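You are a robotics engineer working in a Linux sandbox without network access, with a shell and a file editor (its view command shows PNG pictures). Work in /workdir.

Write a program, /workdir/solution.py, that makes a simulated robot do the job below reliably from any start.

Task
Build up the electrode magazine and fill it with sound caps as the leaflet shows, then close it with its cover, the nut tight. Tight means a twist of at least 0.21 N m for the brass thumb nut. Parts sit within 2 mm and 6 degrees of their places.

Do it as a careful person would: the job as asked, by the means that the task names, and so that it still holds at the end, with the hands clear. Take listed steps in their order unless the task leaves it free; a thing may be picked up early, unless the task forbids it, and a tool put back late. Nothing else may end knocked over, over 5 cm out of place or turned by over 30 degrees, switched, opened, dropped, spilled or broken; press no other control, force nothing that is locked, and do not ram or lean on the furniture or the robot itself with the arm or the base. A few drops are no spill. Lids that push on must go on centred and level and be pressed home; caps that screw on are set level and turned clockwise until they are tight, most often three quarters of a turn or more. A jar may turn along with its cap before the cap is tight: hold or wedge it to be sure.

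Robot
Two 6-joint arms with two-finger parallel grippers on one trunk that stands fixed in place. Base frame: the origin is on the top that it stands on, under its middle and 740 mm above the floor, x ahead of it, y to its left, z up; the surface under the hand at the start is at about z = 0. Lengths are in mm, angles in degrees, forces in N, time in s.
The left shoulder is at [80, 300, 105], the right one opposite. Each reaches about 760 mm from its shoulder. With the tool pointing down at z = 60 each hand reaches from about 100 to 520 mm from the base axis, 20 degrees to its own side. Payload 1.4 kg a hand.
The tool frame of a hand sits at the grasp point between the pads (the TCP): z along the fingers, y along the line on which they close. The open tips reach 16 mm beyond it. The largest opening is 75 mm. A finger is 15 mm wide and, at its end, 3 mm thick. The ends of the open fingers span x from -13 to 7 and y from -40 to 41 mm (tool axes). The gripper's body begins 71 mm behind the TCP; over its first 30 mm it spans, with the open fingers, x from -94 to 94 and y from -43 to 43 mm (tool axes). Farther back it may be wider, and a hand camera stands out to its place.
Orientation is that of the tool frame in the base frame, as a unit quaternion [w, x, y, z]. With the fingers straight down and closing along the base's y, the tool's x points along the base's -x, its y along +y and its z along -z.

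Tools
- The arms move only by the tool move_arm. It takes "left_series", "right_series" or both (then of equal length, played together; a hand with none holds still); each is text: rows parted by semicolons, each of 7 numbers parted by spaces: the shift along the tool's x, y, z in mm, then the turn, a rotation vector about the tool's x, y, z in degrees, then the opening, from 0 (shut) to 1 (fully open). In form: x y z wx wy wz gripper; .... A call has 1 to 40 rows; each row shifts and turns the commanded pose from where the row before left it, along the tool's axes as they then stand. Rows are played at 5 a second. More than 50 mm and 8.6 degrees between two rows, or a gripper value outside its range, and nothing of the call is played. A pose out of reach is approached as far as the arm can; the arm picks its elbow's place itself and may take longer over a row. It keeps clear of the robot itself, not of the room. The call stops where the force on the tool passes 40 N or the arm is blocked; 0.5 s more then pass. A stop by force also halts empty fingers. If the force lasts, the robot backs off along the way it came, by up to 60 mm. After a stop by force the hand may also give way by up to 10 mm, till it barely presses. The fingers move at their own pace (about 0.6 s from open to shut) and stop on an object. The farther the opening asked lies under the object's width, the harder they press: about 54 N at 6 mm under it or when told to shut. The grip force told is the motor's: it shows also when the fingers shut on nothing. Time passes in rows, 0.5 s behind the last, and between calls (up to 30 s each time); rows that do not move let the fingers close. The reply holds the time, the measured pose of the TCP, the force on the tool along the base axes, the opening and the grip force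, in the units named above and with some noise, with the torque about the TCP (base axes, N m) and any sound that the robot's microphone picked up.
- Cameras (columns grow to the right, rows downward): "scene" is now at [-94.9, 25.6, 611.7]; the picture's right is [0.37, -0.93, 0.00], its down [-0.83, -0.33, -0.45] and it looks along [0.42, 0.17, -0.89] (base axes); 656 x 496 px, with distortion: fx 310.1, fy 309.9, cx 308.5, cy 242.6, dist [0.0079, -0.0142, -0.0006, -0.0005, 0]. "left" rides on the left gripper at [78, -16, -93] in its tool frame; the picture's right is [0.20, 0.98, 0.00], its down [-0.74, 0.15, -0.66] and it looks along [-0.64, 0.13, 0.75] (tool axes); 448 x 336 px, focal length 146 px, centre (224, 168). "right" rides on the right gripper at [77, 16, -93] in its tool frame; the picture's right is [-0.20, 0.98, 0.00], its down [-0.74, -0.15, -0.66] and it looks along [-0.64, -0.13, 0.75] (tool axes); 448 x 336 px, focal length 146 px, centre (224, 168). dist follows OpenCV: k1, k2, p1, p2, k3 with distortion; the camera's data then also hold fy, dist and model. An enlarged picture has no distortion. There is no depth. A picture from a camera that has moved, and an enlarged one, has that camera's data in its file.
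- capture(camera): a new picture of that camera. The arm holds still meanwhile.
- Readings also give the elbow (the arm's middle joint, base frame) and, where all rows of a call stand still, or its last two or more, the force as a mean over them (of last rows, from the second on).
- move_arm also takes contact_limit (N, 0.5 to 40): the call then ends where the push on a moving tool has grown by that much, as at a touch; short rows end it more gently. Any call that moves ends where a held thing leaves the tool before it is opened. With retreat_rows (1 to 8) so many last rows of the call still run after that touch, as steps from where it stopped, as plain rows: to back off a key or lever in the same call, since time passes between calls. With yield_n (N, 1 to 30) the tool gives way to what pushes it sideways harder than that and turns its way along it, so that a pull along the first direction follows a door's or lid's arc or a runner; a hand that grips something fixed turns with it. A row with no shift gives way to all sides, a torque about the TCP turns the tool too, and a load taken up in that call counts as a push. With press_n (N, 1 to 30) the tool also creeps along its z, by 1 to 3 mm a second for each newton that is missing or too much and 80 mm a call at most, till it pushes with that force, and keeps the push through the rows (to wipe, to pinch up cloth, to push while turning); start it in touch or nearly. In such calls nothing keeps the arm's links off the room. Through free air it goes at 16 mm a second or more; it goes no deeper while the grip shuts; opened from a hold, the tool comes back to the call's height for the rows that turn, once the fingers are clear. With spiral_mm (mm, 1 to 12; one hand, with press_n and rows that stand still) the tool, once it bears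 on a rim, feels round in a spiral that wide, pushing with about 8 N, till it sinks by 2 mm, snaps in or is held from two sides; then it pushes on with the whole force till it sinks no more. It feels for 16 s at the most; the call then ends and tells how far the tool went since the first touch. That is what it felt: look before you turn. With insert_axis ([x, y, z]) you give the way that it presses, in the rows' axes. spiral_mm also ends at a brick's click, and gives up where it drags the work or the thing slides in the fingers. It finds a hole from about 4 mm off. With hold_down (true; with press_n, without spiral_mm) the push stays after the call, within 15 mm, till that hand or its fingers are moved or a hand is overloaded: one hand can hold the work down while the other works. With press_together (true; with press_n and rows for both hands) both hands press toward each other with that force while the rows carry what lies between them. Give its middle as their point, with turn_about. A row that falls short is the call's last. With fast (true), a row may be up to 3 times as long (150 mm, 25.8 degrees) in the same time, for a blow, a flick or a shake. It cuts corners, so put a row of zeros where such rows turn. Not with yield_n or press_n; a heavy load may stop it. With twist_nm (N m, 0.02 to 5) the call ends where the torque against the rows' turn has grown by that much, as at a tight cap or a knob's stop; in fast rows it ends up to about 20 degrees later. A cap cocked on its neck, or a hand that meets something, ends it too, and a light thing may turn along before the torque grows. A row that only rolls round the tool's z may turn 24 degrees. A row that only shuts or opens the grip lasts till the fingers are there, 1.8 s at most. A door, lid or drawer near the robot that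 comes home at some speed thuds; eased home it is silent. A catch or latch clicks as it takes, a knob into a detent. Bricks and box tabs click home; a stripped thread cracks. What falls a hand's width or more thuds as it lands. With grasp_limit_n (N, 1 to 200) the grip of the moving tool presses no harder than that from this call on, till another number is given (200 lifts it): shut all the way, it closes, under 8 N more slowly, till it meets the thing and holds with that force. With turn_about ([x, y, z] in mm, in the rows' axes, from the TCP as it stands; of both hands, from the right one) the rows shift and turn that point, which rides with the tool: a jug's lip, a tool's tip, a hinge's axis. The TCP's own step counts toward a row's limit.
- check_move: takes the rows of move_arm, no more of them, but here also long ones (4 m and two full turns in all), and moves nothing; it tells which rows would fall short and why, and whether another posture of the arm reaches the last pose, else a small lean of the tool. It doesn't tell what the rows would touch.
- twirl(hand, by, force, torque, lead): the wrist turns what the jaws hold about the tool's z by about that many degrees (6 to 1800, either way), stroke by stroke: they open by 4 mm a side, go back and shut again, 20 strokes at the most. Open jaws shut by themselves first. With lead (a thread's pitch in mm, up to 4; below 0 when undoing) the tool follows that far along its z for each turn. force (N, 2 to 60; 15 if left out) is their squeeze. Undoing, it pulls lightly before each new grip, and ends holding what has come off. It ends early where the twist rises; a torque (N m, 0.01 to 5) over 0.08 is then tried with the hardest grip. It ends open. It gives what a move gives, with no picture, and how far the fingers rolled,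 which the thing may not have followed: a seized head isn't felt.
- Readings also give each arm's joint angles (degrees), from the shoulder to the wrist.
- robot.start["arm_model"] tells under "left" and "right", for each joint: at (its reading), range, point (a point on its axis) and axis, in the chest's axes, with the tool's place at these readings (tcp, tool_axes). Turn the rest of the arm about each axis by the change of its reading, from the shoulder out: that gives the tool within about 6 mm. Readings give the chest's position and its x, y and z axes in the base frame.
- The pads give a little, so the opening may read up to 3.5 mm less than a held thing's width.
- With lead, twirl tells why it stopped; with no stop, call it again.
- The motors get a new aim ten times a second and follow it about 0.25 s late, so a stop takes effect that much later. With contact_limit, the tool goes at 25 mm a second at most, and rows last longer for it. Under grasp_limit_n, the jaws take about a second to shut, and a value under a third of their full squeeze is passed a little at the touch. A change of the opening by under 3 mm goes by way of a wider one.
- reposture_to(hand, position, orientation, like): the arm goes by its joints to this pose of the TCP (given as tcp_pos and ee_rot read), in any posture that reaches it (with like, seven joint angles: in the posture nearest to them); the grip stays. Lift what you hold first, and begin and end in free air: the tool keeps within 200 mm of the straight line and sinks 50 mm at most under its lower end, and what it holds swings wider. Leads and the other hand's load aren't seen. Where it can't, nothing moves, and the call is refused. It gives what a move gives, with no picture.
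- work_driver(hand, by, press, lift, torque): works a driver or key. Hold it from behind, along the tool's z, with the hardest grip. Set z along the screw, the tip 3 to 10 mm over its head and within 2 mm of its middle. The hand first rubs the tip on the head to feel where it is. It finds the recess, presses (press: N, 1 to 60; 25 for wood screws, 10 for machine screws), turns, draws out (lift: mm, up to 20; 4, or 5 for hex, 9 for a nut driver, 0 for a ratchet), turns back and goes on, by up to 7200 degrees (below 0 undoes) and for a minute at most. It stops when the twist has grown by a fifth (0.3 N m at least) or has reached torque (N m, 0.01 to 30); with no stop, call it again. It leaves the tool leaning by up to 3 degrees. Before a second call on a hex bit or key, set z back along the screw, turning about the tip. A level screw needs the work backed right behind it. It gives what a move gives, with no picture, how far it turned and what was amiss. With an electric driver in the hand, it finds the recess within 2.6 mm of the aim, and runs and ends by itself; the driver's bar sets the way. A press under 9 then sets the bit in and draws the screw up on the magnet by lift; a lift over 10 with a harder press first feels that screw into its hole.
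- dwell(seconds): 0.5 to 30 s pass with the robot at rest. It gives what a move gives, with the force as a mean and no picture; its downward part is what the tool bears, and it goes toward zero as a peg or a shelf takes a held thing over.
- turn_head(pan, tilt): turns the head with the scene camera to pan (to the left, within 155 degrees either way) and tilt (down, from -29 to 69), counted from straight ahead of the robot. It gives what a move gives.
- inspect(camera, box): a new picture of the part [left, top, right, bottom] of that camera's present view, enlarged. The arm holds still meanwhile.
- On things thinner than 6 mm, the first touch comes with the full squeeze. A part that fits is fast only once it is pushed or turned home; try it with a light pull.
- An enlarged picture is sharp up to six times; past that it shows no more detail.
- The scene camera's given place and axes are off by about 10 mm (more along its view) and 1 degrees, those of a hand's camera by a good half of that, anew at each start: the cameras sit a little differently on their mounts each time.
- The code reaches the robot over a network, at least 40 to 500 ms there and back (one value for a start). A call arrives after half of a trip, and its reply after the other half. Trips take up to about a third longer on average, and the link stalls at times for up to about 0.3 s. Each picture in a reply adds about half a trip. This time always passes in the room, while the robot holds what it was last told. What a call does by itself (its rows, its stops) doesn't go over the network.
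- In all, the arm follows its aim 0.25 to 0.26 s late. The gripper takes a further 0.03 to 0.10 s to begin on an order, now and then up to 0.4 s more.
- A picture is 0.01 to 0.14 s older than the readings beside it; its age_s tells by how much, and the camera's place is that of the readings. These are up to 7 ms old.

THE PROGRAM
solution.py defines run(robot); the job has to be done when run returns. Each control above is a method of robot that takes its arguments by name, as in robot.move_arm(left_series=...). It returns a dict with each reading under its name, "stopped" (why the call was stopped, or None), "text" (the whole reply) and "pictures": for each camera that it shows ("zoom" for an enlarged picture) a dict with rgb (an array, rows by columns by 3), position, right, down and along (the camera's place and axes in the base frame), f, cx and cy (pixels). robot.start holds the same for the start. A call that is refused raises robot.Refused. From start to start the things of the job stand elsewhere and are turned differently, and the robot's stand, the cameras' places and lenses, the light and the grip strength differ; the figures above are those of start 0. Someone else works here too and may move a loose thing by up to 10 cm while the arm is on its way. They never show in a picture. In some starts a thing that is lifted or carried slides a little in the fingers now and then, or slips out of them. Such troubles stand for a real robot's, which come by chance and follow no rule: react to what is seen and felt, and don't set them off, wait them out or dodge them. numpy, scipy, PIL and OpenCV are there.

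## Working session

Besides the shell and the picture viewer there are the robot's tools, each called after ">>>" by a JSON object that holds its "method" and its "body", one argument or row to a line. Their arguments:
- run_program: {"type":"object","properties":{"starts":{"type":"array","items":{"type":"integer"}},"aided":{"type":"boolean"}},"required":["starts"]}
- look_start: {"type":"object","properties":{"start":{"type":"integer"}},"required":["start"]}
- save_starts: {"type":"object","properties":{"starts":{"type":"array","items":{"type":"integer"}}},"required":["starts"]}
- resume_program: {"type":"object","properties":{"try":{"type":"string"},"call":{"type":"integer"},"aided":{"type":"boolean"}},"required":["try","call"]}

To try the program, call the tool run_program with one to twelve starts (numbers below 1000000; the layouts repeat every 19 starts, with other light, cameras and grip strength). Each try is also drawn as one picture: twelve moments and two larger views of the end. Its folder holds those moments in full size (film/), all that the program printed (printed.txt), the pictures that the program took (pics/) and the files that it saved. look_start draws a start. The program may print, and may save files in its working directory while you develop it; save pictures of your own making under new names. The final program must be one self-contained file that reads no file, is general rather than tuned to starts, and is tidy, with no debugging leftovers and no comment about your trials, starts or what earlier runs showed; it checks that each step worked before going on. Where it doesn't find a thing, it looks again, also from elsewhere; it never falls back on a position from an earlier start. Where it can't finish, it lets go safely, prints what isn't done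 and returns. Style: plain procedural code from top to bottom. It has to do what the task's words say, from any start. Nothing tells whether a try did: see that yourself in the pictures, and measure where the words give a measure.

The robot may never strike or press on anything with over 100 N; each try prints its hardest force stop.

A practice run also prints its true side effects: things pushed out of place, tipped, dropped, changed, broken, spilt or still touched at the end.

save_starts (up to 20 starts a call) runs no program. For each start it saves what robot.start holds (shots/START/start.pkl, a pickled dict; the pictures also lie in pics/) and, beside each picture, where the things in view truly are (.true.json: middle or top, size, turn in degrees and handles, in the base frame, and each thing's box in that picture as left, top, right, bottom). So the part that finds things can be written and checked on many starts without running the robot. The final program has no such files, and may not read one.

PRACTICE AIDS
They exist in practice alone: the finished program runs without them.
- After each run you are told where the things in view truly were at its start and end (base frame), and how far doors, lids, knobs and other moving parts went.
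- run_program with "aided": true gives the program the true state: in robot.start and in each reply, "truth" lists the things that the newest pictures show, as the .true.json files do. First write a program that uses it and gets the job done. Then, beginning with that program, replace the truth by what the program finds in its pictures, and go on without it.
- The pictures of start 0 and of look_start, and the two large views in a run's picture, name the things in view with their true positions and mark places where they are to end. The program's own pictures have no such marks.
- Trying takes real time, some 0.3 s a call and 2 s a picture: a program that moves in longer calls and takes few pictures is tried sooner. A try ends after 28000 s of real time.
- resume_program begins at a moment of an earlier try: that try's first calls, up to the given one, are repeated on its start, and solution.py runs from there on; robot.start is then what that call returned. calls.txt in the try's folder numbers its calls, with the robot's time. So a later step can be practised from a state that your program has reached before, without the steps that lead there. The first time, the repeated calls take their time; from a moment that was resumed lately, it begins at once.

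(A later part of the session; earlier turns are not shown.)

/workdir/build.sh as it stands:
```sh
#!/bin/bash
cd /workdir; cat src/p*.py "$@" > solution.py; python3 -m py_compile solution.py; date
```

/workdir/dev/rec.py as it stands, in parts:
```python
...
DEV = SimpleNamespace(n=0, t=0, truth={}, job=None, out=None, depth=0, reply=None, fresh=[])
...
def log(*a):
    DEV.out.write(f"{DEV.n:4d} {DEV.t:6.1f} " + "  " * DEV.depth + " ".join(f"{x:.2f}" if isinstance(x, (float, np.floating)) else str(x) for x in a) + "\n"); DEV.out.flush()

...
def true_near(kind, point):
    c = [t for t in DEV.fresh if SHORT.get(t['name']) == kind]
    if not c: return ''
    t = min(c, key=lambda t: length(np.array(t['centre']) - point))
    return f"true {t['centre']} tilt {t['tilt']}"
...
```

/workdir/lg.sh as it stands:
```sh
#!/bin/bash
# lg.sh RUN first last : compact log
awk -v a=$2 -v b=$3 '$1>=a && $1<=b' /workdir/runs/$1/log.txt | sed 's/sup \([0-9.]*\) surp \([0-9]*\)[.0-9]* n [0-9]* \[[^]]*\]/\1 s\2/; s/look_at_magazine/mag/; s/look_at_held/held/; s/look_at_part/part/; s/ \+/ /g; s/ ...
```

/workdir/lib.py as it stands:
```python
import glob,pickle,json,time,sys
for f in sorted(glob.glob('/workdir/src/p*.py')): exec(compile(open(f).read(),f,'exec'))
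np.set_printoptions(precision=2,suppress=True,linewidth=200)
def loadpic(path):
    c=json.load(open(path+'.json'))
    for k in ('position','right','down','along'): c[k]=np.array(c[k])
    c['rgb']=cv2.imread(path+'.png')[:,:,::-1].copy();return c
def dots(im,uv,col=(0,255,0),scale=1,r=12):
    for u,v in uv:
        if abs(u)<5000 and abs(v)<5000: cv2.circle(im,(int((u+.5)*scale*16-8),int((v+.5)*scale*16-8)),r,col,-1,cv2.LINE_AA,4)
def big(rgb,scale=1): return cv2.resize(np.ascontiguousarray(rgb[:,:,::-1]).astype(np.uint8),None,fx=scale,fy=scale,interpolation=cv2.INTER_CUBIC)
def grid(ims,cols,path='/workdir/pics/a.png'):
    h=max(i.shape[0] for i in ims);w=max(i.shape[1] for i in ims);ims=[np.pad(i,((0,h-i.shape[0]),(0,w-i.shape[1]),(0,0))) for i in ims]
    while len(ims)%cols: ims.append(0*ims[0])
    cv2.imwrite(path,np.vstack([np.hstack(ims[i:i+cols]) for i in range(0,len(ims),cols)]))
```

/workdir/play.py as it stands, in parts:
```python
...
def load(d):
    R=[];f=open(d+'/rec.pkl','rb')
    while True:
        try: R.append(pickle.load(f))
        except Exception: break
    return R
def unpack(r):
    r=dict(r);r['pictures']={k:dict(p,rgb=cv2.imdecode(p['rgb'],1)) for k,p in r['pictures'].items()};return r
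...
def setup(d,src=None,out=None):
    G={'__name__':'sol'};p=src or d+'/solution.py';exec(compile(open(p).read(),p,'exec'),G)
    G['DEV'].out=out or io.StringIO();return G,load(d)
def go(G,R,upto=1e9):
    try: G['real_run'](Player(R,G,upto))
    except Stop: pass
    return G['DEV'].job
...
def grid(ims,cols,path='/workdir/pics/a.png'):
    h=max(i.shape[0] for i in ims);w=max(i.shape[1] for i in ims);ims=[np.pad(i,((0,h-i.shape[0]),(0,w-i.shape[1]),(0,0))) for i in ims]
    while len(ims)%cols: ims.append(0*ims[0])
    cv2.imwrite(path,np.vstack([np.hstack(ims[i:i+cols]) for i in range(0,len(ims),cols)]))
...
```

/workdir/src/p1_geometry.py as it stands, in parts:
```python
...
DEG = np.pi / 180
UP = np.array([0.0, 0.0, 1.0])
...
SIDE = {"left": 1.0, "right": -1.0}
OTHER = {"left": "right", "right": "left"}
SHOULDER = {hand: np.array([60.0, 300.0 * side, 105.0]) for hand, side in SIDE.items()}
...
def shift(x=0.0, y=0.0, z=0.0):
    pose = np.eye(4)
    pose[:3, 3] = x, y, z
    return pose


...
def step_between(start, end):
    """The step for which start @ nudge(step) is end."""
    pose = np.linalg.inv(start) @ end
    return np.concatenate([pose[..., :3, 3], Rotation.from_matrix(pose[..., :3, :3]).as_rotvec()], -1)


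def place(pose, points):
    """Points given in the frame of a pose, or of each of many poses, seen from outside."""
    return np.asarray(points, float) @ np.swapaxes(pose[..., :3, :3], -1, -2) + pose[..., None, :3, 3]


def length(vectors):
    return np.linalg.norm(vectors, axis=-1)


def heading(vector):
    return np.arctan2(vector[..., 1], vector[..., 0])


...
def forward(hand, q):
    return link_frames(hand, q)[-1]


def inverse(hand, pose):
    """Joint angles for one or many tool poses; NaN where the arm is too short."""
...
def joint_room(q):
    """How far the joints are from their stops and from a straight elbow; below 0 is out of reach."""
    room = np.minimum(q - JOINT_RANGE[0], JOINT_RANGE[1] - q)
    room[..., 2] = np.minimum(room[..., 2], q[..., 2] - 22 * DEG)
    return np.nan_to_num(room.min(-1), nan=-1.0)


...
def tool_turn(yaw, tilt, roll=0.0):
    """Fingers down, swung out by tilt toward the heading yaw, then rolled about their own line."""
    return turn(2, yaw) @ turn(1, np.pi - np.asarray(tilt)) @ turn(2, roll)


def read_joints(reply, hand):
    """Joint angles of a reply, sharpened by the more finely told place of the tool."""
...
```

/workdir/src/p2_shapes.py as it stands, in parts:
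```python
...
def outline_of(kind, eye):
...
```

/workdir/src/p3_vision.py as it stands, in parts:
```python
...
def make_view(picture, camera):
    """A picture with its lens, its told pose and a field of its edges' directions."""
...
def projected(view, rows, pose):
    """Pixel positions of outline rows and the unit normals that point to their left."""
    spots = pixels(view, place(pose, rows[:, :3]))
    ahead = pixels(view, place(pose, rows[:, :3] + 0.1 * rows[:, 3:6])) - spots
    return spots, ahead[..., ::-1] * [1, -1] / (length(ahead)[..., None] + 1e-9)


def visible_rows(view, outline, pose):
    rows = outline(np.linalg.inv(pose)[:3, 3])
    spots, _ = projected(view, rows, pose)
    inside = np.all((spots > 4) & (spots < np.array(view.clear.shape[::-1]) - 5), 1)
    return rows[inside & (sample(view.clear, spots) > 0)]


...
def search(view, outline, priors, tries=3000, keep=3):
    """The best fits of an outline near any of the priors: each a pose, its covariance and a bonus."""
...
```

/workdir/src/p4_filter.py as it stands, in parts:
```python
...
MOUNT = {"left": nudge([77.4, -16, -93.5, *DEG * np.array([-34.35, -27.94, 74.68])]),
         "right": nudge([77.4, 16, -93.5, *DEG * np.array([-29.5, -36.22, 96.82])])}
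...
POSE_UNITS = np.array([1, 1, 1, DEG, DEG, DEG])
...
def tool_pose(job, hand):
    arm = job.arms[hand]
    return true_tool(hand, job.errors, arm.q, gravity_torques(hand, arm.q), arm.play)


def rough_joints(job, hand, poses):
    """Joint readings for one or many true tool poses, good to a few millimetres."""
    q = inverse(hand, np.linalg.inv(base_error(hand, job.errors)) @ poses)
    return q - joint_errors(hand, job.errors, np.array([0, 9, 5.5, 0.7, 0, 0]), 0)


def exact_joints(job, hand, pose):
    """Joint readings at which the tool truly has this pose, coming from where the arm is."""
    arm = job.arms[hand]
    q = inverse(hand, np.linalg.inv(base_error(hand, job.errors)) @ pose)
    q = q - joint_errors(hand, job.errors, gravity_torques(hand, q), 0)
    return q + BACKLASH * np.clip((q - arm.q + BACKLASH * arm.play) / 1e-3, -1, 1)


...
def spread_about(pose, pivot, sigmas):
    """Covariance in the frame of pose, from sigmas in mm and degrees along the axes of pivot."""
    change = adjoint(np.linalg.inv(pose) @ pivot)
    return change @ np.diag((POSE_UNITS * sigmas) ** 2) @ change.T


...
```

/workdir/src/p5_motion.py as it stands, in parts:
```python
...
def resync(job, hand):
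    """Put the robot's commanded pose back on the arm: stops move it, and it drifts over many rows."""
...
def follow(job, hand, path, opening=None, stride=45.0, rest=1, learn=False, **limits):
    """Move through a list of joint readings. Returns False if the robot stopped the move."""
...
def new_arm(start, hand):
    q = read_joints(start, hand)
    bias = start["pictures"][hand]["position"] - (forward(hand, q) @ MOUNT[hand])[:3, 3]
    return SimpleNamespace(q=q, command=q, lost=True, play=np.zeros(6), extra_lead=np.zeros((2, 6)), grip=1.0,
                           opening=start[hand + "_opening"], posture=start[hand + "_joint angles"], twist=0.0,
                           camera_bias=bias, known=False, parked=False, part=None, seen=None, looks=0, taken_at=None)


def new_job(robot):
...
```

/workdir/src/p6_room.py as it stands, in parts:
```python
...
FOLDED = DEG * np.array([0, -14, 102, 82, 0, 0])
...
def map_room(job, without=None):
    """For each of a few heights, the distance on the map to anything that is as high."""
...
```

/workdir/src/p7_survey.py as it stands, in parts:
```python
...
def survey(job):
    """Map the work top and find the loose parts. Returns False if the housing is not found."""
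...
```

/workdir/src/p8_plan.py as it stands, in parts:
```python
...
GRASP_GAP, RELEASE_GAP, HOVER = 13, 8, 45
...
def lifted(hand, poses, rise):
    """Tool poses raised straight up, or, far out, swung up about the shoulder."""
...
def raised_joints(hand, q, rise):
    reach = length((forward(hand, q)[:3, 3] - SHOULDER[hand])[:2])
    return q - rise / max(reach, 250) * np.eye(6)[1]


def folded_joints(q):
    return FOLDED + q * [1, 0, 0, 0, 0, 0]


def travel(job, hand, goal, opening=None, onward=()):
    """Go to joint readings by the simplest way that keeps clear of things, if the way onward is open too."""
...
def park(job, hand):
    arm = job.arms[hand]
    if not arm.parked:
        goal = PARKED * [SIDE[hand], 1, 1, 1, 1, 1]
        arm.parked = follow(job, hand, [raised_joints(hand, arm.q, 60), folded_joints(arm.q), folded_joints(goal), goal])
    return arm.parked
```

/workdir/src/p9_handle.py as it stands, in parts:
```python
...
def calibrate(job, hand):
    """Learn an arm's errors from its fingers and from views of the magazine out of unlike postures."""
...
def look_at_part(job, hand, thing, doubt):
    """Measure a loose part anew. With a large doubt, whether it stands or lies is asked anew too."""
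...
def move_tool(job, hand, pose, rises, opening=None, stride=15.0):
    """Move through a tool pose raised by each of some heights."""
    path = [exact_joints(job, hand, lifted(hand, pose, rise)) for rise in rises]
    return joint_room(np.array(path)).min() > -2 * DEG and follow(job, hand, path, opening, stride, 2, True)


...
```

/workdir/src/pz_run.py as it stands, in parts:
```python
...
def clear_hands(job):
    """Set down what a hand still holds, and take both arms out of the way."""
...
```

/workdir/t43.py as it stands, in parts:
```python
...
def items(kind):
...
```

```bash
cd /workdir; ./lg.sh 027_start0 140 150 200 | tail -8; python3 play.py 027_start0 146 150 4 1; cp pics/a.png pics/b.png; python3 play.py 027_start0 221 221 4 1; python3 - <<'E'
import cv2,numpy as np
a=cv2.imread('/workdir/pics/a.png');b=cv2.imread('/workdir/pics/b.png')
b[:a.shape[0],-448:]=a[:,:448];cv2.imwrite('/workdir/pics/a.png',b)
E
```

```text
 144 170.9 move_tool -> True [12 25 45] miss [-0.1 0.5 -0.4]
 144 170.9 let_go -> True
 144 170.9 seat_part -> True
 144 170.9 plan_grasp -> nut [579.8 45.5 9. ] lean 0.00 left tilt 31.00 q [-23.5 57.5 45.5 50.1 2. 1.4]
 144 170.9 pick left
 148 174.8 part -> 0.61 s0 nut [579.9 45.5 9. ] lean 0.00 true [579, 62, 9] tilt 0
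 149 176.9 move_tool -> True [30 16] miss [-1.5 0.6 1.2]
 150 176.9 part -> none nut [579.9 45.5 9. ] lean 0.00 true [661, 49, 9] tilt 0
2
1
```

View /workdir/pics/a.png

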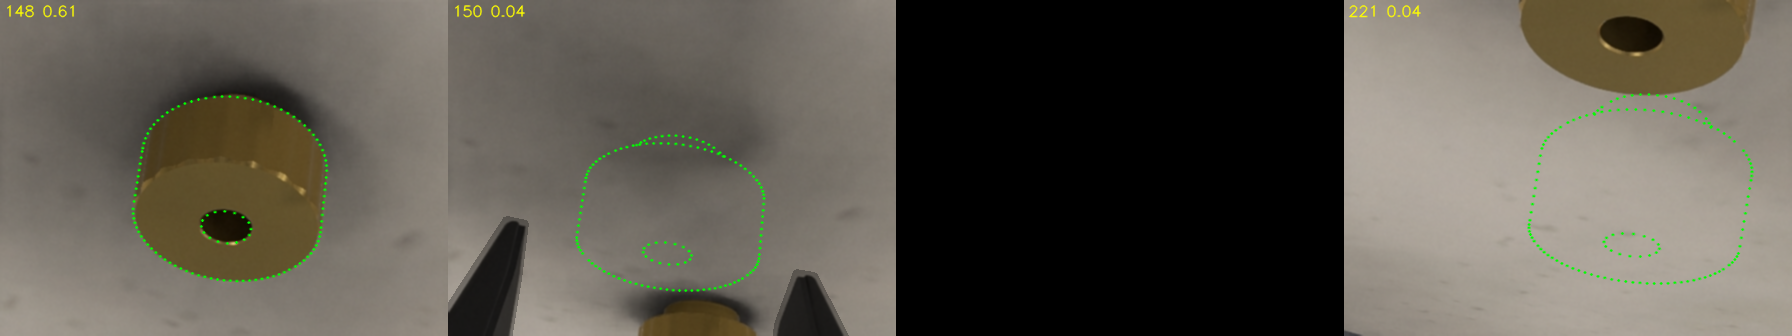

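```bash
cd /workdir; python3 - <<'E'
from play import *
R=load('/workdir/runs/027_start0')
for i in range(218,223):
    n,k,r=R[i]
    print(i,n,str(k)[:100] if n!='move_arm' else list(k.values())[0].split(';')[-5:])
    if isinstance(r,dict):
        print('   ',r.get('time_s'),r.get('left_tcp_pos'),r.get('left_joint angles'),r.get('stopped'),[ (c,p['position'],p.get('age_s')) for c,p in r['pictures'].items()])
print(R[220][2]['text'][:900])
E
```

```text
218 reposture_to {'hand': 'left', 'position': [-228.18387190351572, 549.9937054775171, 150.29556458868757], 'orientat
    255.7 [-230.4, 552.4, 151.7] [-138.5, 24.9, 0.0, 67.2, 76.0, 91.1, 0.0] None []
219 check_move {'left_series': '19.249 -0.167 -14.866 0.151 0.173 -0.010 0.707;20.280 -0.234 -13.207 0.151 0.173 -0
    None None None None []
220 move_arm ['-15.1262 1.7359 41.4119 0.0951 -4.5862 0.3411 0.7067', '5.8731 1.3171 38.6290 0.1040 -1.9864 0.1904 0.7067', '35.7252 0.2265 26.1845 0.1269 3.9620 -0.2074 0.7067', '0 0 0 0 0 0 0.7067', '0 0 0 0 0 0 0.7067']
    264.5 [666.3, 48.0, 56.4] [22.0, 66.7, 0.0, 27.2, 39.1, 87.6, -1.2] None []
221 inspect {'camera': 'left', 'box': [200, 69, 275, 125]}
    None None None None [('zoom', array([549.9,  84.6,  63.3]), 0.032)]
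222 move_arm ['-42.9717 -0.6889 8.5637 0.0058 -0.4681 -0.0087 0.7067', '-41.1960 -0.7849 14.9354 0.0057 -0.4627 -0.0086 0.7067', '-38.5384 -0.8619 20.8619 0.0057 -0.4583 -0.0085 0.7067', '-35.0897 -0.9192 26.2541 0.0056 -0.4548 -0.0084 0.7067', '0 0 0 0 0 0 0.7067']
    273.4 [-228.5, 550.9, 149.1] [-138.4, 24.5, 0.0, 68.3, 75.6, 91.3, 0.2] None []
time_s: 264.5
left_tcp_pos: [666.3, 48.0, 56.4]
left_ee_rot: [0.388, 0.193, 0.897, -0.091]
left_contact_force: [5.8, -2.6, 2.7]
left_mean force: [-3.81, 0.95, 0.22]
left_torque: [0.08, 0.12, 0.08]
left_opening: 53.0
left_gripper_force: 0.1
left_joint angles: [22.0, 66.7, 0.0, 27.2, 39.1, 87.6, -1.2]
left_elbow: [303.1, 202.0, 209.1]
right_tcp_pos: [-232.0, -556.8, 152.7]
right_ee_rot: [0.032, 0.927, 0.356, -0.113]
right_contact_force: [0.2, -0.3, -0.1]
right_mean force: [0.11, 0.18, -0.03]
right_torque: [0.0, -0.07, -0.03]
right_opening: 75.1
right_gripper_force: 0.1
right_joint angles: [-138.1, 24.4, 0.0, 67.7, 74.6, 91.1, -0.3]
right_elbow: [-36.0, -386.1, 345.0]
left joints allow a turn about the tool's z of: [110.0, -120.0]
chest position: [0.1, 0.1, 104.8]
chest axes: [[1.0, 0.0, 0.0], [0.0, 1.0, 0.0], [0.0, 0.0, 1.0]]
head pan, tilt: [-35.0, 55.0]
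```

```bash
cd /workdir; python3 - <<'E'
exec(open('/workdir/lib.py').read())
from play import load,unpack
R=load('/workdir/runs/027_start0')
st=unpack(R[0][2]);arm=new_arm(st,'left')
r=R[220][2];q=read_joints(r,'left');p=unpack(R[221][2])['pictures']['zoom']
v=make_view(p,'left');q2=inverse('left',shift(*-arm.camera_bias)@v.told@np.linalg.inv(MOUNT['left']))
print(q/DEG,q2/DEG,(forward('left',q)@MOUNT['left'])[:3,3]+arm.camera_bias,v.told[:3,3],arm.camera_bias,p['f'],p['cx'],p['cy'])
print(step_between(shift(*arm.camera_bias)@forward('left',q)@MOUNT['left'],v.told)/POSE_UNITS)
print(R[220][1]['left_series'].count(';')+1)
print(R[221][2]['text'])
E
```

```text
[-22.04  66.71  27.21  39.11   2.41   1.2 ] [-22.03  66.75  27.24  39.14   2.44   1.27] [550.01  84.32  63.83] [549.9  84.6  63.3] [0.48 0.3  0.07] 874.1 143.4 592.1
[ 0.32 -0.5  -0.16  0.1  -0.05  0.04]
40
5.97 times; it has an f, cx and cy of its own
```

```bash
cd /workdir; cat > t51.py <<'E'
import os
os.environ['OMP_NUM_THREADS']='1';os.environ['OPENBLAS_NUM_THREADS']='1'
from play import *
G,R=setup('/workdir/runs/027_start0');DEG=np.pi/180
f=G['find']
def g(job,view,kind,*a,**k):
    n=G['DEV'].n
    r=f(job,view,kind,*a,**k)
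    if view.camera!='scene' and (n>140):
        c=G['camera_pose'](view,job.errors)
        print(n,kind,bool(r),G['step_between'](view.told,c)/G['POSE_UNITS'],'q',view.q/DEG,'play',view.play,{k:(job.errors[G['SLOT'][view.camera,k]]/DEG).round(2).tolist() for k in('zero','sag','wobble')})
    return r
G['find']=g
go(G,R,221)
t=[t for t in R[221][2]['truth'] if 'nut' in t['name']];print(t)
E
python3 t51.py
```

```text
141 carrier True [-16.4  -0.1  -7.9  -4.1  -0.4   0.8] q [-33.5  13.2 101.7  53.5   0.7  -3.3] play [ 0.7  0.2  1.  -1.   1.  -0.7] {'zero': [-0.0, 0.26, -0.32, -3.71, -1.37, -0.72], 'sag': [0.0, 0.03, -0.02, 0.25, 0.18, 0.0], 'wobble': [0.04, 0.02, -0.01, -0.05, -0.02, 0.02]}
148 nut True [-21.9   1.3 -10.1  -3.4  -0.5   0.4] q [-23.3  52.4  45.3  49.8   2.    1.3] play [ 0.6 -0.6  1.  -1.   0.9  0.8] {'zero': [-0.0, 0.25, -0.31, -3.73, -1.37, -0.72], 'sag': [0.0, 0.03, -0.02, 0.27, 0.18, 0.0], 'wobble': [0.01, 0.0, 0.01, 0.04, -0.0, 0.0]}
150 nut False [-20.2   0.8  -9.4  -3.5  -0.2   0.5] q [-23.6  55.5  45.8  50.3   2.1   1.3] play [-1.  -0.9  1.  -1.   0.9  1. ] {'zero': [-0.0, 0.25, -0.31, -3.73, -1.37, -0.72], 'sag': [0.0, 0.03, -0.02, 0.27, 0.18, 0.0], 'wobble': [0.0, 0.0, 0.01, 0.03, -0.0, 0.0]}
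152 nut False [-22.    0.5  -9.9  -3.4  -0.6   0.4] q [-23.4  57.   45.1  49.4   1.8   1.2] play [ 0.8 -1.   1.  -1.  -1.   0.1] {'zero': [-0.0, 0.25, -0.31, -3.73, -1.37, -0.72], 'sag': [0.0, 0.03, -0.02, 0.27, 0.18, 0.0], 'wobble': [0.0, 0.0, 0.01, 0.03, -0.0, 0.0]}
154 nut False [-20.2   0.7  -9.   -3.6  -0.3   0.5] q [-23.6  56.9  46.1  49.5   2.1   1.3] play [-1.  -1.   1.   0.5  0.7  0.6] {'zero': [-0.0, 0.25, -0.31, -3.73, -1.37, -0.72], 'sag': [0.0, 0.03, -0.02, 0.27, 0.18, 0.0], 'wobble': [0.0, 0.0, 0.01, 0.03, -0.0, 0.0]}
221 nut False [-22.8   3.8 -10.3  -3.4  -0.4  -0. ] q [-22.   66.8  27.2  39.1   2.4   1.3] play [-0.9  1.   0.5 -0.6  1.   1. ] {'zero': [-0.0, 0.25, -0.31, -3.73, -1.37, -0.72], 'sag': [0.0, 0.03, -0.02, 0.27, 0.18, 0.0], 'wobble': [0.0, 0.0, 0.0, 0.0, -0.0, 0.0]}
[{'name': 'brass thumb nut', 'centre': [661.0, 49.0, 9.0], 'size': [32.0, 32.0, 18.0], 'yaw': -76.0, 'tilt': 0, 'foot_top_z': [0.0, 18.0]}]
```

```bash
cd /workdir; cat > t52.py <<'E'
exec(open('/workdir/lib.py').read())
from play import load,unpack
R=load('/workdir/runs/027_start0')
ims=[]
for i in (148,221,397,399):
    p=unpack(R[i][2])['pictures']['zoom'];v=make_view(p,'left');t=[t for t in R[i][2]['truth'] if 'nut' in t['name']][0]
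    pose=np.linalg.inv(v.told)@shift(*t['centre'][:2],0)
    sp=spread_about(pose,np.eye(4),[12,12,12,3,3,3])
    f=search(v,lambda e:outline_of('nut',e),[(pose,sp,0)],20000)[0]
    print(i,R[i][1],f.support,'told eye',np.linalg.inv(pose)[:3,3],'fit eye',np.linalg.inv(f.pose)[:3,3],'nut by told',(v.told@f.pose)[:3,3],t['centre'],'axis',(v.told@f.pose)[:3,2])
    im=big(p['rgb']);dots(im,projected(v,visible_rows(v,lambda e:outline_of('nut',e),f.pose),f.pose)[0]);dots(im,projected(v,visible_rows(v,lambda e:outline_of('nut',e),pose),pose)[0],(255,0,255));ims.append(im)
grid(ims,4)
E
python3 t52.py
```

```text
148 {'camera': 'left', 'box': [191, 70, 266, 126]} 0.6855209139241403 told eye [-106.2   43.3  104.2] fit eye [-120.06   42.58  114.47] nut by told [588.66  64.7  -15.2 ] [579.0, 62.0, 9.0] axis [ 0.04 -0.    1.  ]
221 {'camera': 'left', 'box': [200, 69, 275, 125]} 0.754806903036167 told eye [-111.1   35.6   63.3] fit eye [-120.18   32.01   89.83] nut by told [661.2   58.04 -38.9 ] [661.0, 49.0, 9.0] axis [ 0.1  -0.04  0.99]
397 {'camera': 'left', 'box': [219, 68, 294, 124]} 0.5408936944297104 told eye [-111.1  -42.    59.6] fit eye [-132.6   -50.4    67.73] nut by told [678.24  59.56 -14.4 ] [661.0, 49.0, 9.0] axis [ 0.06 -0.03  1.  ]
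399 {'camera': 'left', 'box': [203, 90, 277, 146]} 0.5768352628587329 told eye [-111.   -35.8   41.9] fit eye [-132.39  -44.02   50.52] nut by told [678.92  59.4  -15.23] [661.0, 49.0, 9.0] axis [ 0.06 -0.03  1.  ]
```

View /workdir/pics/a.png

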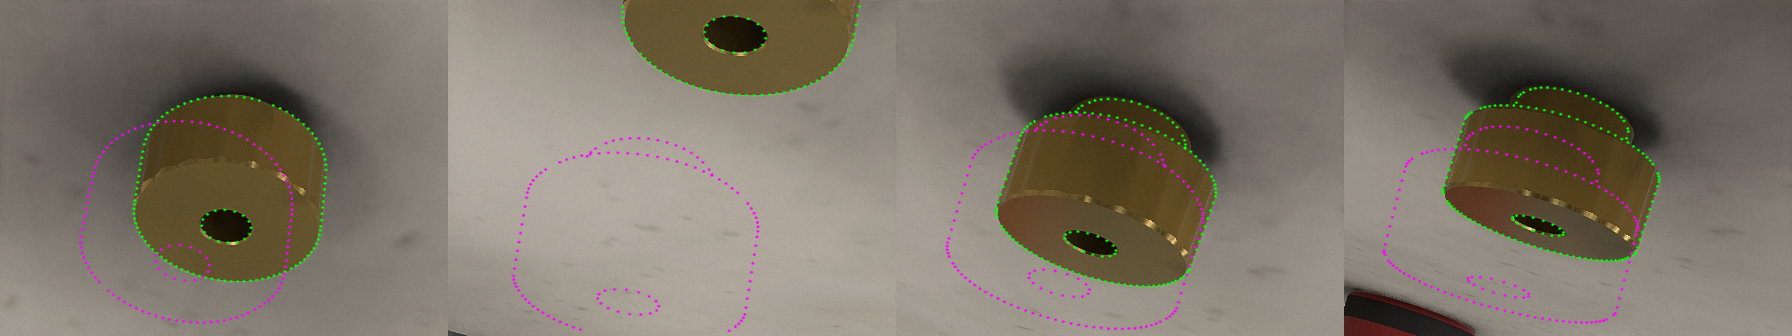

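```bash
cd /workdir; cat runs/02[567]_*/log.txt | grep -c "look_at_magazine"; for d in runs/02[567]_*; do awk -v d=$d '/calibrate (left|right)/{c=1} /calibrate ->/{c=0} /look_at_magazine/ && !c {if ($5=="none" || $8>14) print d, $0}' $d/log.txt | sed 's/ \+/ /g' | cut -c1-170; done | head -40; grep -h "look_at_part -> none" runs/02[567]_*/log.txt | sed 's/ \+/ /g' | cut -c1-140
```

```text
1550
runs/025_start13 8829 10823.4 look_at_magazine -> sup 0.86 surp 32.07 n 217 [-4.8 1.1 -0.8 0.3 0.8 0.1] rel [-37.8 42.3 54.8] lean 0.88 yaw 179.93 open 14.30 true [355.0,
runs/025_start13 8842 10834.7 look_at_magazine -> sup 0.87 surp 26.58 n 224 [-3.1 -0.3 0.6 -0. 0.6 0.2] rel [-34.6 44.3 50.8] lean 0.23 yaw 179.92 open 14.30 true [350.0,
runs/025_start16 4932 6013.9 look_at_magazine -> sup 0.66 surp 14.50 n 248 [-2.5 2.3 1.3 0.5 0.5 0.2] rel [24.4 46.5 52.2] lean 0.57 yaw 149.55 open 14.30 true [410.0, -2
runs/025_start16 4971 6055.6 look_at_magazine -> sup 0.59 surp 27.22 n 247 [-2.3 1.2 2. 0.3 0.6 0.1] rel [29.2 49.5 49.9] lean 0.63 yaw 149.92 open 14.50 true [409.0, -21
runs/025_start16 5045 6140.0 look_at_magazine -> sup 0.43 surp 18.70 n 225 [-3.2 0.3 1.4 0.1 0.8 -0.3] rel [-34.2 -50.5 48.4] lean 0.64 yaw 150.33 open 14.50 true [383.0,
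runs/025_start16 5150 6253.1 look_at_magazine -> sup 0.62 surp 21.05 n 205 [-2. 2.9 2.5 0.4 0.5 -0.3] rel [48.2 25. 53.5] lean 0.48 yaw 135.47 open 14.50 true [377.0, -21
runs/025_start16 5203 6307.5 look_at_magazine -> sup 0.60 surp 19.38 n 218 [-1.4 1.5 1.7 0.3 0.4 -0.1] rel [48.4 30.6 52.3] lean 0.99 yaw 135.04 open 14.50 true [382.0, -
runs/025_start16 5274 6382.2 look_at_magazine -> sup 0.63 surp 30.72 n 192 [-1.1 2. 2.1 0.3 0.4 -0.3] rel [ -7.4 -60.5 50.9] lean 0.36 yaw 165.03 open 14.50 true [356.0, 
runs/025_start16 11956 13808.5 look_at_magazine -> none rel [ 49. -31.6 54.1] lean 2.95 yaw -120.45 open 14.50 true [332.0, -173.0, 63.0] tilt 2
runs/025_start16 12042 13908.0 look_at_magazine -> sup 0.48 surp 29.70 n 146 [-3.9 1.1 3.9 0.4 0.8 0.2] rel [ 49. -34.7 50.5] lean 1.18 yaw 164.76 open 14.50 true [333.0,
runs/025_start16 12052 13918.0 look_at_magazine -> sup 0.52 surp 14.08 n 150 [-1.9 -0.2 2. 0.1 0.4 0.2] rel [ 48.3 -30.1 40.1] lean 3.36 yaw 165.19 open 14.50 true [337.0
runs/025_start18 3012 3762.4 look_at_magazine -> sup 0.81 surp 14.77 n 212 [-3.3 -1.2 -0.6 -0.2 0.5 0.2] rel [-33.6 -42.2 53. ] lean 0.38 yaw -165.00 open 14.30 true [426
runs/025_start18 5973 7480.9 look_at_magazine -> sup 0.53 surp 22.12 n 168 [-3.9 -0.7 3. -0.1 0.9 -0.2] rel [ 54. -30.5 50.2] lean 1.12 yaw 105.90 open 14.30 true [355.0,
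runs/025_start18 6042 7564.9 look_at_magazine -> sup 0.75 surp 17.80 n 160 [-2.9 -0.3 1.9 0. 0.7 0.3] rel [20.3 52.6 51.8] lean 1.43 yaw -179.64 open 14.60 true [320.0, 1
runs/025_start18 6122 7659.6 look_at_magazine -> sup 0.69 surp 17.70 n 160 [-3.8 0.4 2.3 0.1 0.8 -0.1] rel [49.4 30.8 51.8] lean 1.06 yaw 136.12 open 14.60 true [314.0, 1
runs/025_start18 6150 7691.4 look_at_magazine -> sup 0.71 surp 21.29 n 163 [-2.5 -0.1 2.2 -0.1 0.6 -0.1] rel [52.1 29.6 50.3] lean 0.25 yaw 135.55 open 14.60 true [313.0,
runs/025_start2 3529 4346.2 look_at_magazine -> sup 0.77 surp 15.45 n 266 [-2.6 -0.3 -0.1 -0.1 0.5 -0.5] rel [-37.3 -41.8 58.6] lean 1.08 yaw -179.97 open 14.30 true [354
runs/025_start2 4532 5568.3 look_at_magazine -> sup 0.71 surp 21.37 n 244 [-2.7 -0.6 0.8 -0.2 0.6 -0.6] rel [-10.4 -55.3 57.9] lean 1.69 yaw 179.86 open 14.30 true [327.0
runs/025_start2 4609 5660.4 look_at_magazine -> sup 0.74 surp 16.68 n 239 [-2.2 1. 0.8 0. 0.3 -0.6] rel [22.7 58.2 60.7] lean 1.63 yaw 149.89 open 14.30 true [293.0, -299
runs/025_start3 2658 3460.8 look_at_magazine -> none rel [-35.9 44.4 26.7] lean 1.21 yaw -164.97 open 14.40 true [301.0, -235.0, 37.0] tilt 3
runs/025_start3 3888 5060.1 look_at_magazine -> sup 0.55 surp 20.66 n 221 [-0.6 -0. 0.2 -0.1 0.1 -0.7] rel [-37.1 -44.9 53.9] lean 1.13 yaw -148.71 open 14.40 true [302.0
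runs/025_start3 8516 10969.2 look_at_magazine -> none rel [24.1 54.3 40.9] lean 69.77 yaw -165.12 open 14.40 true [237.0, -235.0, 48.0] tilt 72
runs/025_start3 9123 11764.4 look_at_magazine -> sup 0.73 surp 18.88 n 185 [-1.3 -1.3 1.1 -0.4 0.3 -0.5] rel [ 48.6 -31.8 54.3] lean 0.73 yaw -134.72 open 14.40 true [216
runs/025_start3 15166 19643.3 look_at_magazine -> sup 0.67 surp 16.66 n 167 [-2.6 -1.7 2. -0.5 0.5 -0.3] rel [50. 35.3 55. ] lean 1.65 yaw -90.21 open 14.40 true [214.0, 
runs/025_start5 4163 5857.6 look_at_magazine -> sup 0.76 surp 15.86 n 210 [-3.3 1.6 -0.1 0.3 0.5 -0.1] rel [-32.5 47.4 56.3] lean 1.01 yaw 179.74 open 14.60 true [348.0, 
runs/026_start8 170 231.0 look_at_magazine -> sup 0.77 surp 21.63 n 253 [ 0.3 0.9 0.6 -0. 0.1 -0.9] rel [ 23.2 -54.5 53.9] lean 0.47 yaw -149.01 open 14.40 true [293.0, -
runs/026_start9 187 201.8 look_at_magazine -> sup 0.79 surp 16.25 n 229 [ 0.7 -0.8 0.6 0. 0. 0.7] rel [-55. 18.3 53.9] lean 0.23 yaw -165.81 open 14.40 true [399.0, 86.0,
runs/027_start0 453 542.0 look_at_magazine -> sup 0.81 surp 17.77 n 249 [-1.3 -0.7 -0.4 -0.1 0.2 -0.1] rel [-0.1 0.5 71.3] lean 0.62 yaw 81.06 open 30.30 true [336.0, 103
runs/027_start14 156 209.2 look_at_magazine -> sup 0.73 surp 15.68 n 240 [-1.5 -0.6 0. -0.1 0.3 -0. ] rel [-0.1 0.6 70.8] lean 0.75 yaw 80.50 open 30.30 true [336.0, 103.
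runs/027_start3 196 283.3 look_at_magazine -> sup 0.79 surp 18.33 n 243 [-1.7 -0.6 0. -0.1 0.3 -0.1] rel [-0.3 0. 71.6] lean 0.71 yaw 91.35 open 30.40 true [265.0, -190.0
 104 122.2 look_at_part -> none carrier [136.8 -30. 12.5] lean 0.00 true [105.0, 45.0, 13.0] tilt 0
 153 170.8 look_at_part -> none copper [525.7 -98.4 11. ] lean 0.00 true [567.0, -82.0, 11.0] tilt 0
12080 13950.1 look_at_part -> none silver [ 424.2 -285. 11. ] lean 0.00 true [419.0, -281.0, 12.0] tilt 0
6173 7717.6 look_at_part -> none silver [342.6 15.4 11. ] lean 0.00 true [343.0, 14.0, 12.0] tilt 0
6235 7788.1 look_at_part -> none silver [341.8 16.6 11. ] lean 0.00 true [343.0, 14.0, 12.0] tilt 0
6300 7862.7 look_at_part -> none silver [345.1 11.9 11. ] lean 0.00 true [343.0, 14.0, 12.0] tilt 0
6361 7932.2 look_at_part -> none silver [341.7 16.6 11. ] lean 0.00 true [343.0, 14.0, 12.0] tilt 0
6423 8002.0 look_at_part -> none silver [342.1 16.6 11. ] lean 0.00 true [343.0, 14.0, 12.0] tilt 0
 83 108.2 look_at_part -> none red [ 155.2 -408.9 11. ] lean 0.00 true [162.0, -308.0, 11.0] tilt 0
6023 7333.6 look_at_part -> none silver [ 377.7 -641.1 10.9] lean 0.01 true [385.0, -629.0, 12.0] tilt 0
6053 7366.3 look_at_part -> none silver [ 377.2 -641.1 10.9] lean 0.00 true [385.0, -629.0, 12.0] tilt 0
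 121 170.2 look_at_part -> none red [ 486. -279.9 10.9] lean 0.00 true [499.0, -217.0, 11.0] tilt 0
 84 124.4 look_at_part -> none carrier [239.9 60.7 12.5] lean 0.00 true [328.0, 56.0, 13.0] tilt 0
 331 512.0 look_at_part -> none silver [ 194.8 -293.1 8.4] lean 88.80 true [184.0, -303.0, 8.0] tilt 90
 84 111.6 look_at_part -> none carrier [359.2 370.8 12.5] lean 0.00 true [432.0, 354.0, 13.0] tilt 0
 188 200.5 look_at_part -> none silver [511.7 -15.6 11. ] lean 0.00 true [559.0, 17.0, 12.0] tilt 0
 151 176.8 look_at_part -> none silver [501.6 87.5 11. ] lean 0.00 true [438.0, 38.0, 12.0] tilt 0
 150 176.9 look_at_part -> none nut [579.9 45.5 9. ] lean 0.00 true [661.0, 49.0, 9.0] tilt 0
 152 178.8 look_at_part -> none nut [579.9 45.5 9. ] lean 0.00 true [661.0, 49.0, 9.0] tilt 0
 154 180.6 look_at_part -> none nut [579.9 45.5 9. ] lean 0.00 true [661.0, 49.0, 9.0] tilt 0
 221 264.5 look_at_part -> none nut [663.7 31.3 9. ] lean 0.00 true [661.0, 49.0, 9.0] tilt 0
 104 119.3 look_at_part -> none cover [360. 400. 8.] lean 0.00 true [609.0, 388.0, 8.0] tilt 0
 132 146.0 look_at_part -> none cover [752.2 380. 7.8] lean 0.00 true [754.0, 378.0, 8.0] tilt 0
```

```bash
cd /workdir; cat > dev/exp28.py <<'E'


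def guard_samples(job, seed):
    rnd = np.random.default_rng(seed); out = []
    for hand in SIDE:
        arm = job.arms[hand]; park(job, OTHER[hand])
        arm.parked = False
        follow(job, hand, [raised_joints(hand, arm.q, 60), folded_joints(arm.q), FOLDED], rest=2); resync(job, hand)
        n = 0
        while n < 190:
            case = rnd.choice(['own', 'own', 'mast', 'other'])
            centre = {'own': SHOULDER[hand], 'mast': np.zeros(3), 'other': SHOULDER[OTHER[hand]]}[case] * [1, 1, 0]
            a = rnd.uniform(-np.pi, np.pi); out_dir = np.array([np.cos(a), np.sin(a), 0])
            if out_dir[0] < -0.5: continue
            r = rnd.uniform(50, 130) if case != 'mast' else rnd.uniform(30, 100)
            p = centre + r * out_dir + UP * rnd.uniform(15, 70)
            tool = tool_turn(rnd.uniform(-np.pi, np.pi), DEG * rnd.choice([0, 0, -10, -20, -30, 8, 16, 24, 31, 37, 42, 46, 50]), 0.0); tool[:3, 3] = p
            q = np.array([inverse(hand, shift(*out_dir * d) @ tool) for d in np.linspace(100, 0, 31)])
            ok = joint_room(q) > 1 * DEG
            k = np.argmin(ok) if not ok.all() else len(ok)
            if k < 16: continue
            q = q[:k]
            path = np.vstack([np.linspace(arm.command, folded_joints(q[0]), 4), np.linspace(folded_joints(q[0]), q[0], 7)[1:], q[1:]])
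            steps = step_between(forward(hand, path[:-1]), forward(hand, path[1:])) / POSE_UNITS
            opening = rnd.choice([29, 45])
            rows = [" ".join(f"{v:.3f}" for v in (*s, opening / 75)) for s in steps]
            try: text = job.robot.robot.check_move(**{hand + "_series": ";".join(rows)})["text"]
            except job.robot.Refused as e: text = 'REFUSED ' + str(e)
            out.append((hand, case, opening, path[1:], text, job.arms[OTHER[hand]].q)); n += 1
        park(job, hand)
    pickle.dump(out, open('guard.pkl', 'wb'))


def real_run(robot):
    job = new_job(robot)
    seed = int(abs(robot.start['pictures']['scene']['f']) * 1000)
    far = [t for t in robot.start['truth'] if t['name'] == 'clear magazine cover' and t['centre'][0] > 730]
    clear_hands(job)
    if not far:
        return guard_samples(job, seed)
    survey(job); hand = 'left'; calibrate(job, hand)
    thing = [t for t in job.loose if t.kind == 'cover'][0]
    for depth in ((12, 24), (24, 12), (36, 18))[seed % 3]:
        map_room(job, thing)
        out = (thing.pose[:3, 3] - SHOULDER[hand]) * [1, 1, 0]; out /= length(out)
        tool = tool_turn(heading(out), 44 * DEG)
        tool[:3, 3] = thing.pose[:3, 3] - 52 * out + 3 * UP - tool[:3, :3] @ [7, 0, 16]
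        resync(job, hand)
        travel(job, hand, rough_joints(job, hand, lifted(hand, tool, HOVER)), 0.0)
        look_at_part(job, hand, thing, 6)
        tool[:3, 3] = thing.pose[:3, 3] - 52 * out + 3 * UP - tool[:3, :3] @ [7, 0, 16]
        move_tool(job, hand, tool, (20, 8))
        log('NOTE depth', depth)
        for d in (0, 20, 40, 60):
            q = exact_joints(job, hand, shift(*-d * out) @ tool)
            follow(job, hand, [raised_joints(hand, q, -depth)], stride=8, rest=1)
            job.robot.capture(camera=hand)
            log('  d', d, place(tool_pose(job, hand), [[7, 0, 16]])[0], DEV.reply.get('left_contact_force'), true_near('cover', thing.pose[:3, 3]))
        move_tool(job, hand, shift(*-60 * out) @ tool, (10, HOVER))
        thing.pose = shift(*-50 * out) @ thing.pose
        look_at_part(job, hand, thing, 20)
    park(job, hand)
E
./build.sh dev/rec.py dev/exp28.py; python3 - <<'E'
import json
for s in (9,10):
    print([ (t['name'],t['centre']) for t in json.load(open(f'/workdir/shots/{s}/pics/000_scene.true.json'))['things'] if 'cover' in t['name']], [ (t['name'],t['centre']) for t in json.load(open(f'/workdir/shots/{s}/pics/000_left.true.json'))['things'] if 'cover' in t['name']])
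E
```

```text
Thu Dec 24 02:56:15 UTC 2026
[('clear magazine cover', [754.0, 378.0, 8.0])] [('clear magazine cover', [754.0, 378.0, 8.0])]
[('clear magazine cover', [745.0, 452.0, 8.0])] [('clear magazine cover', [745.0, 452.0, 8.0])]
```

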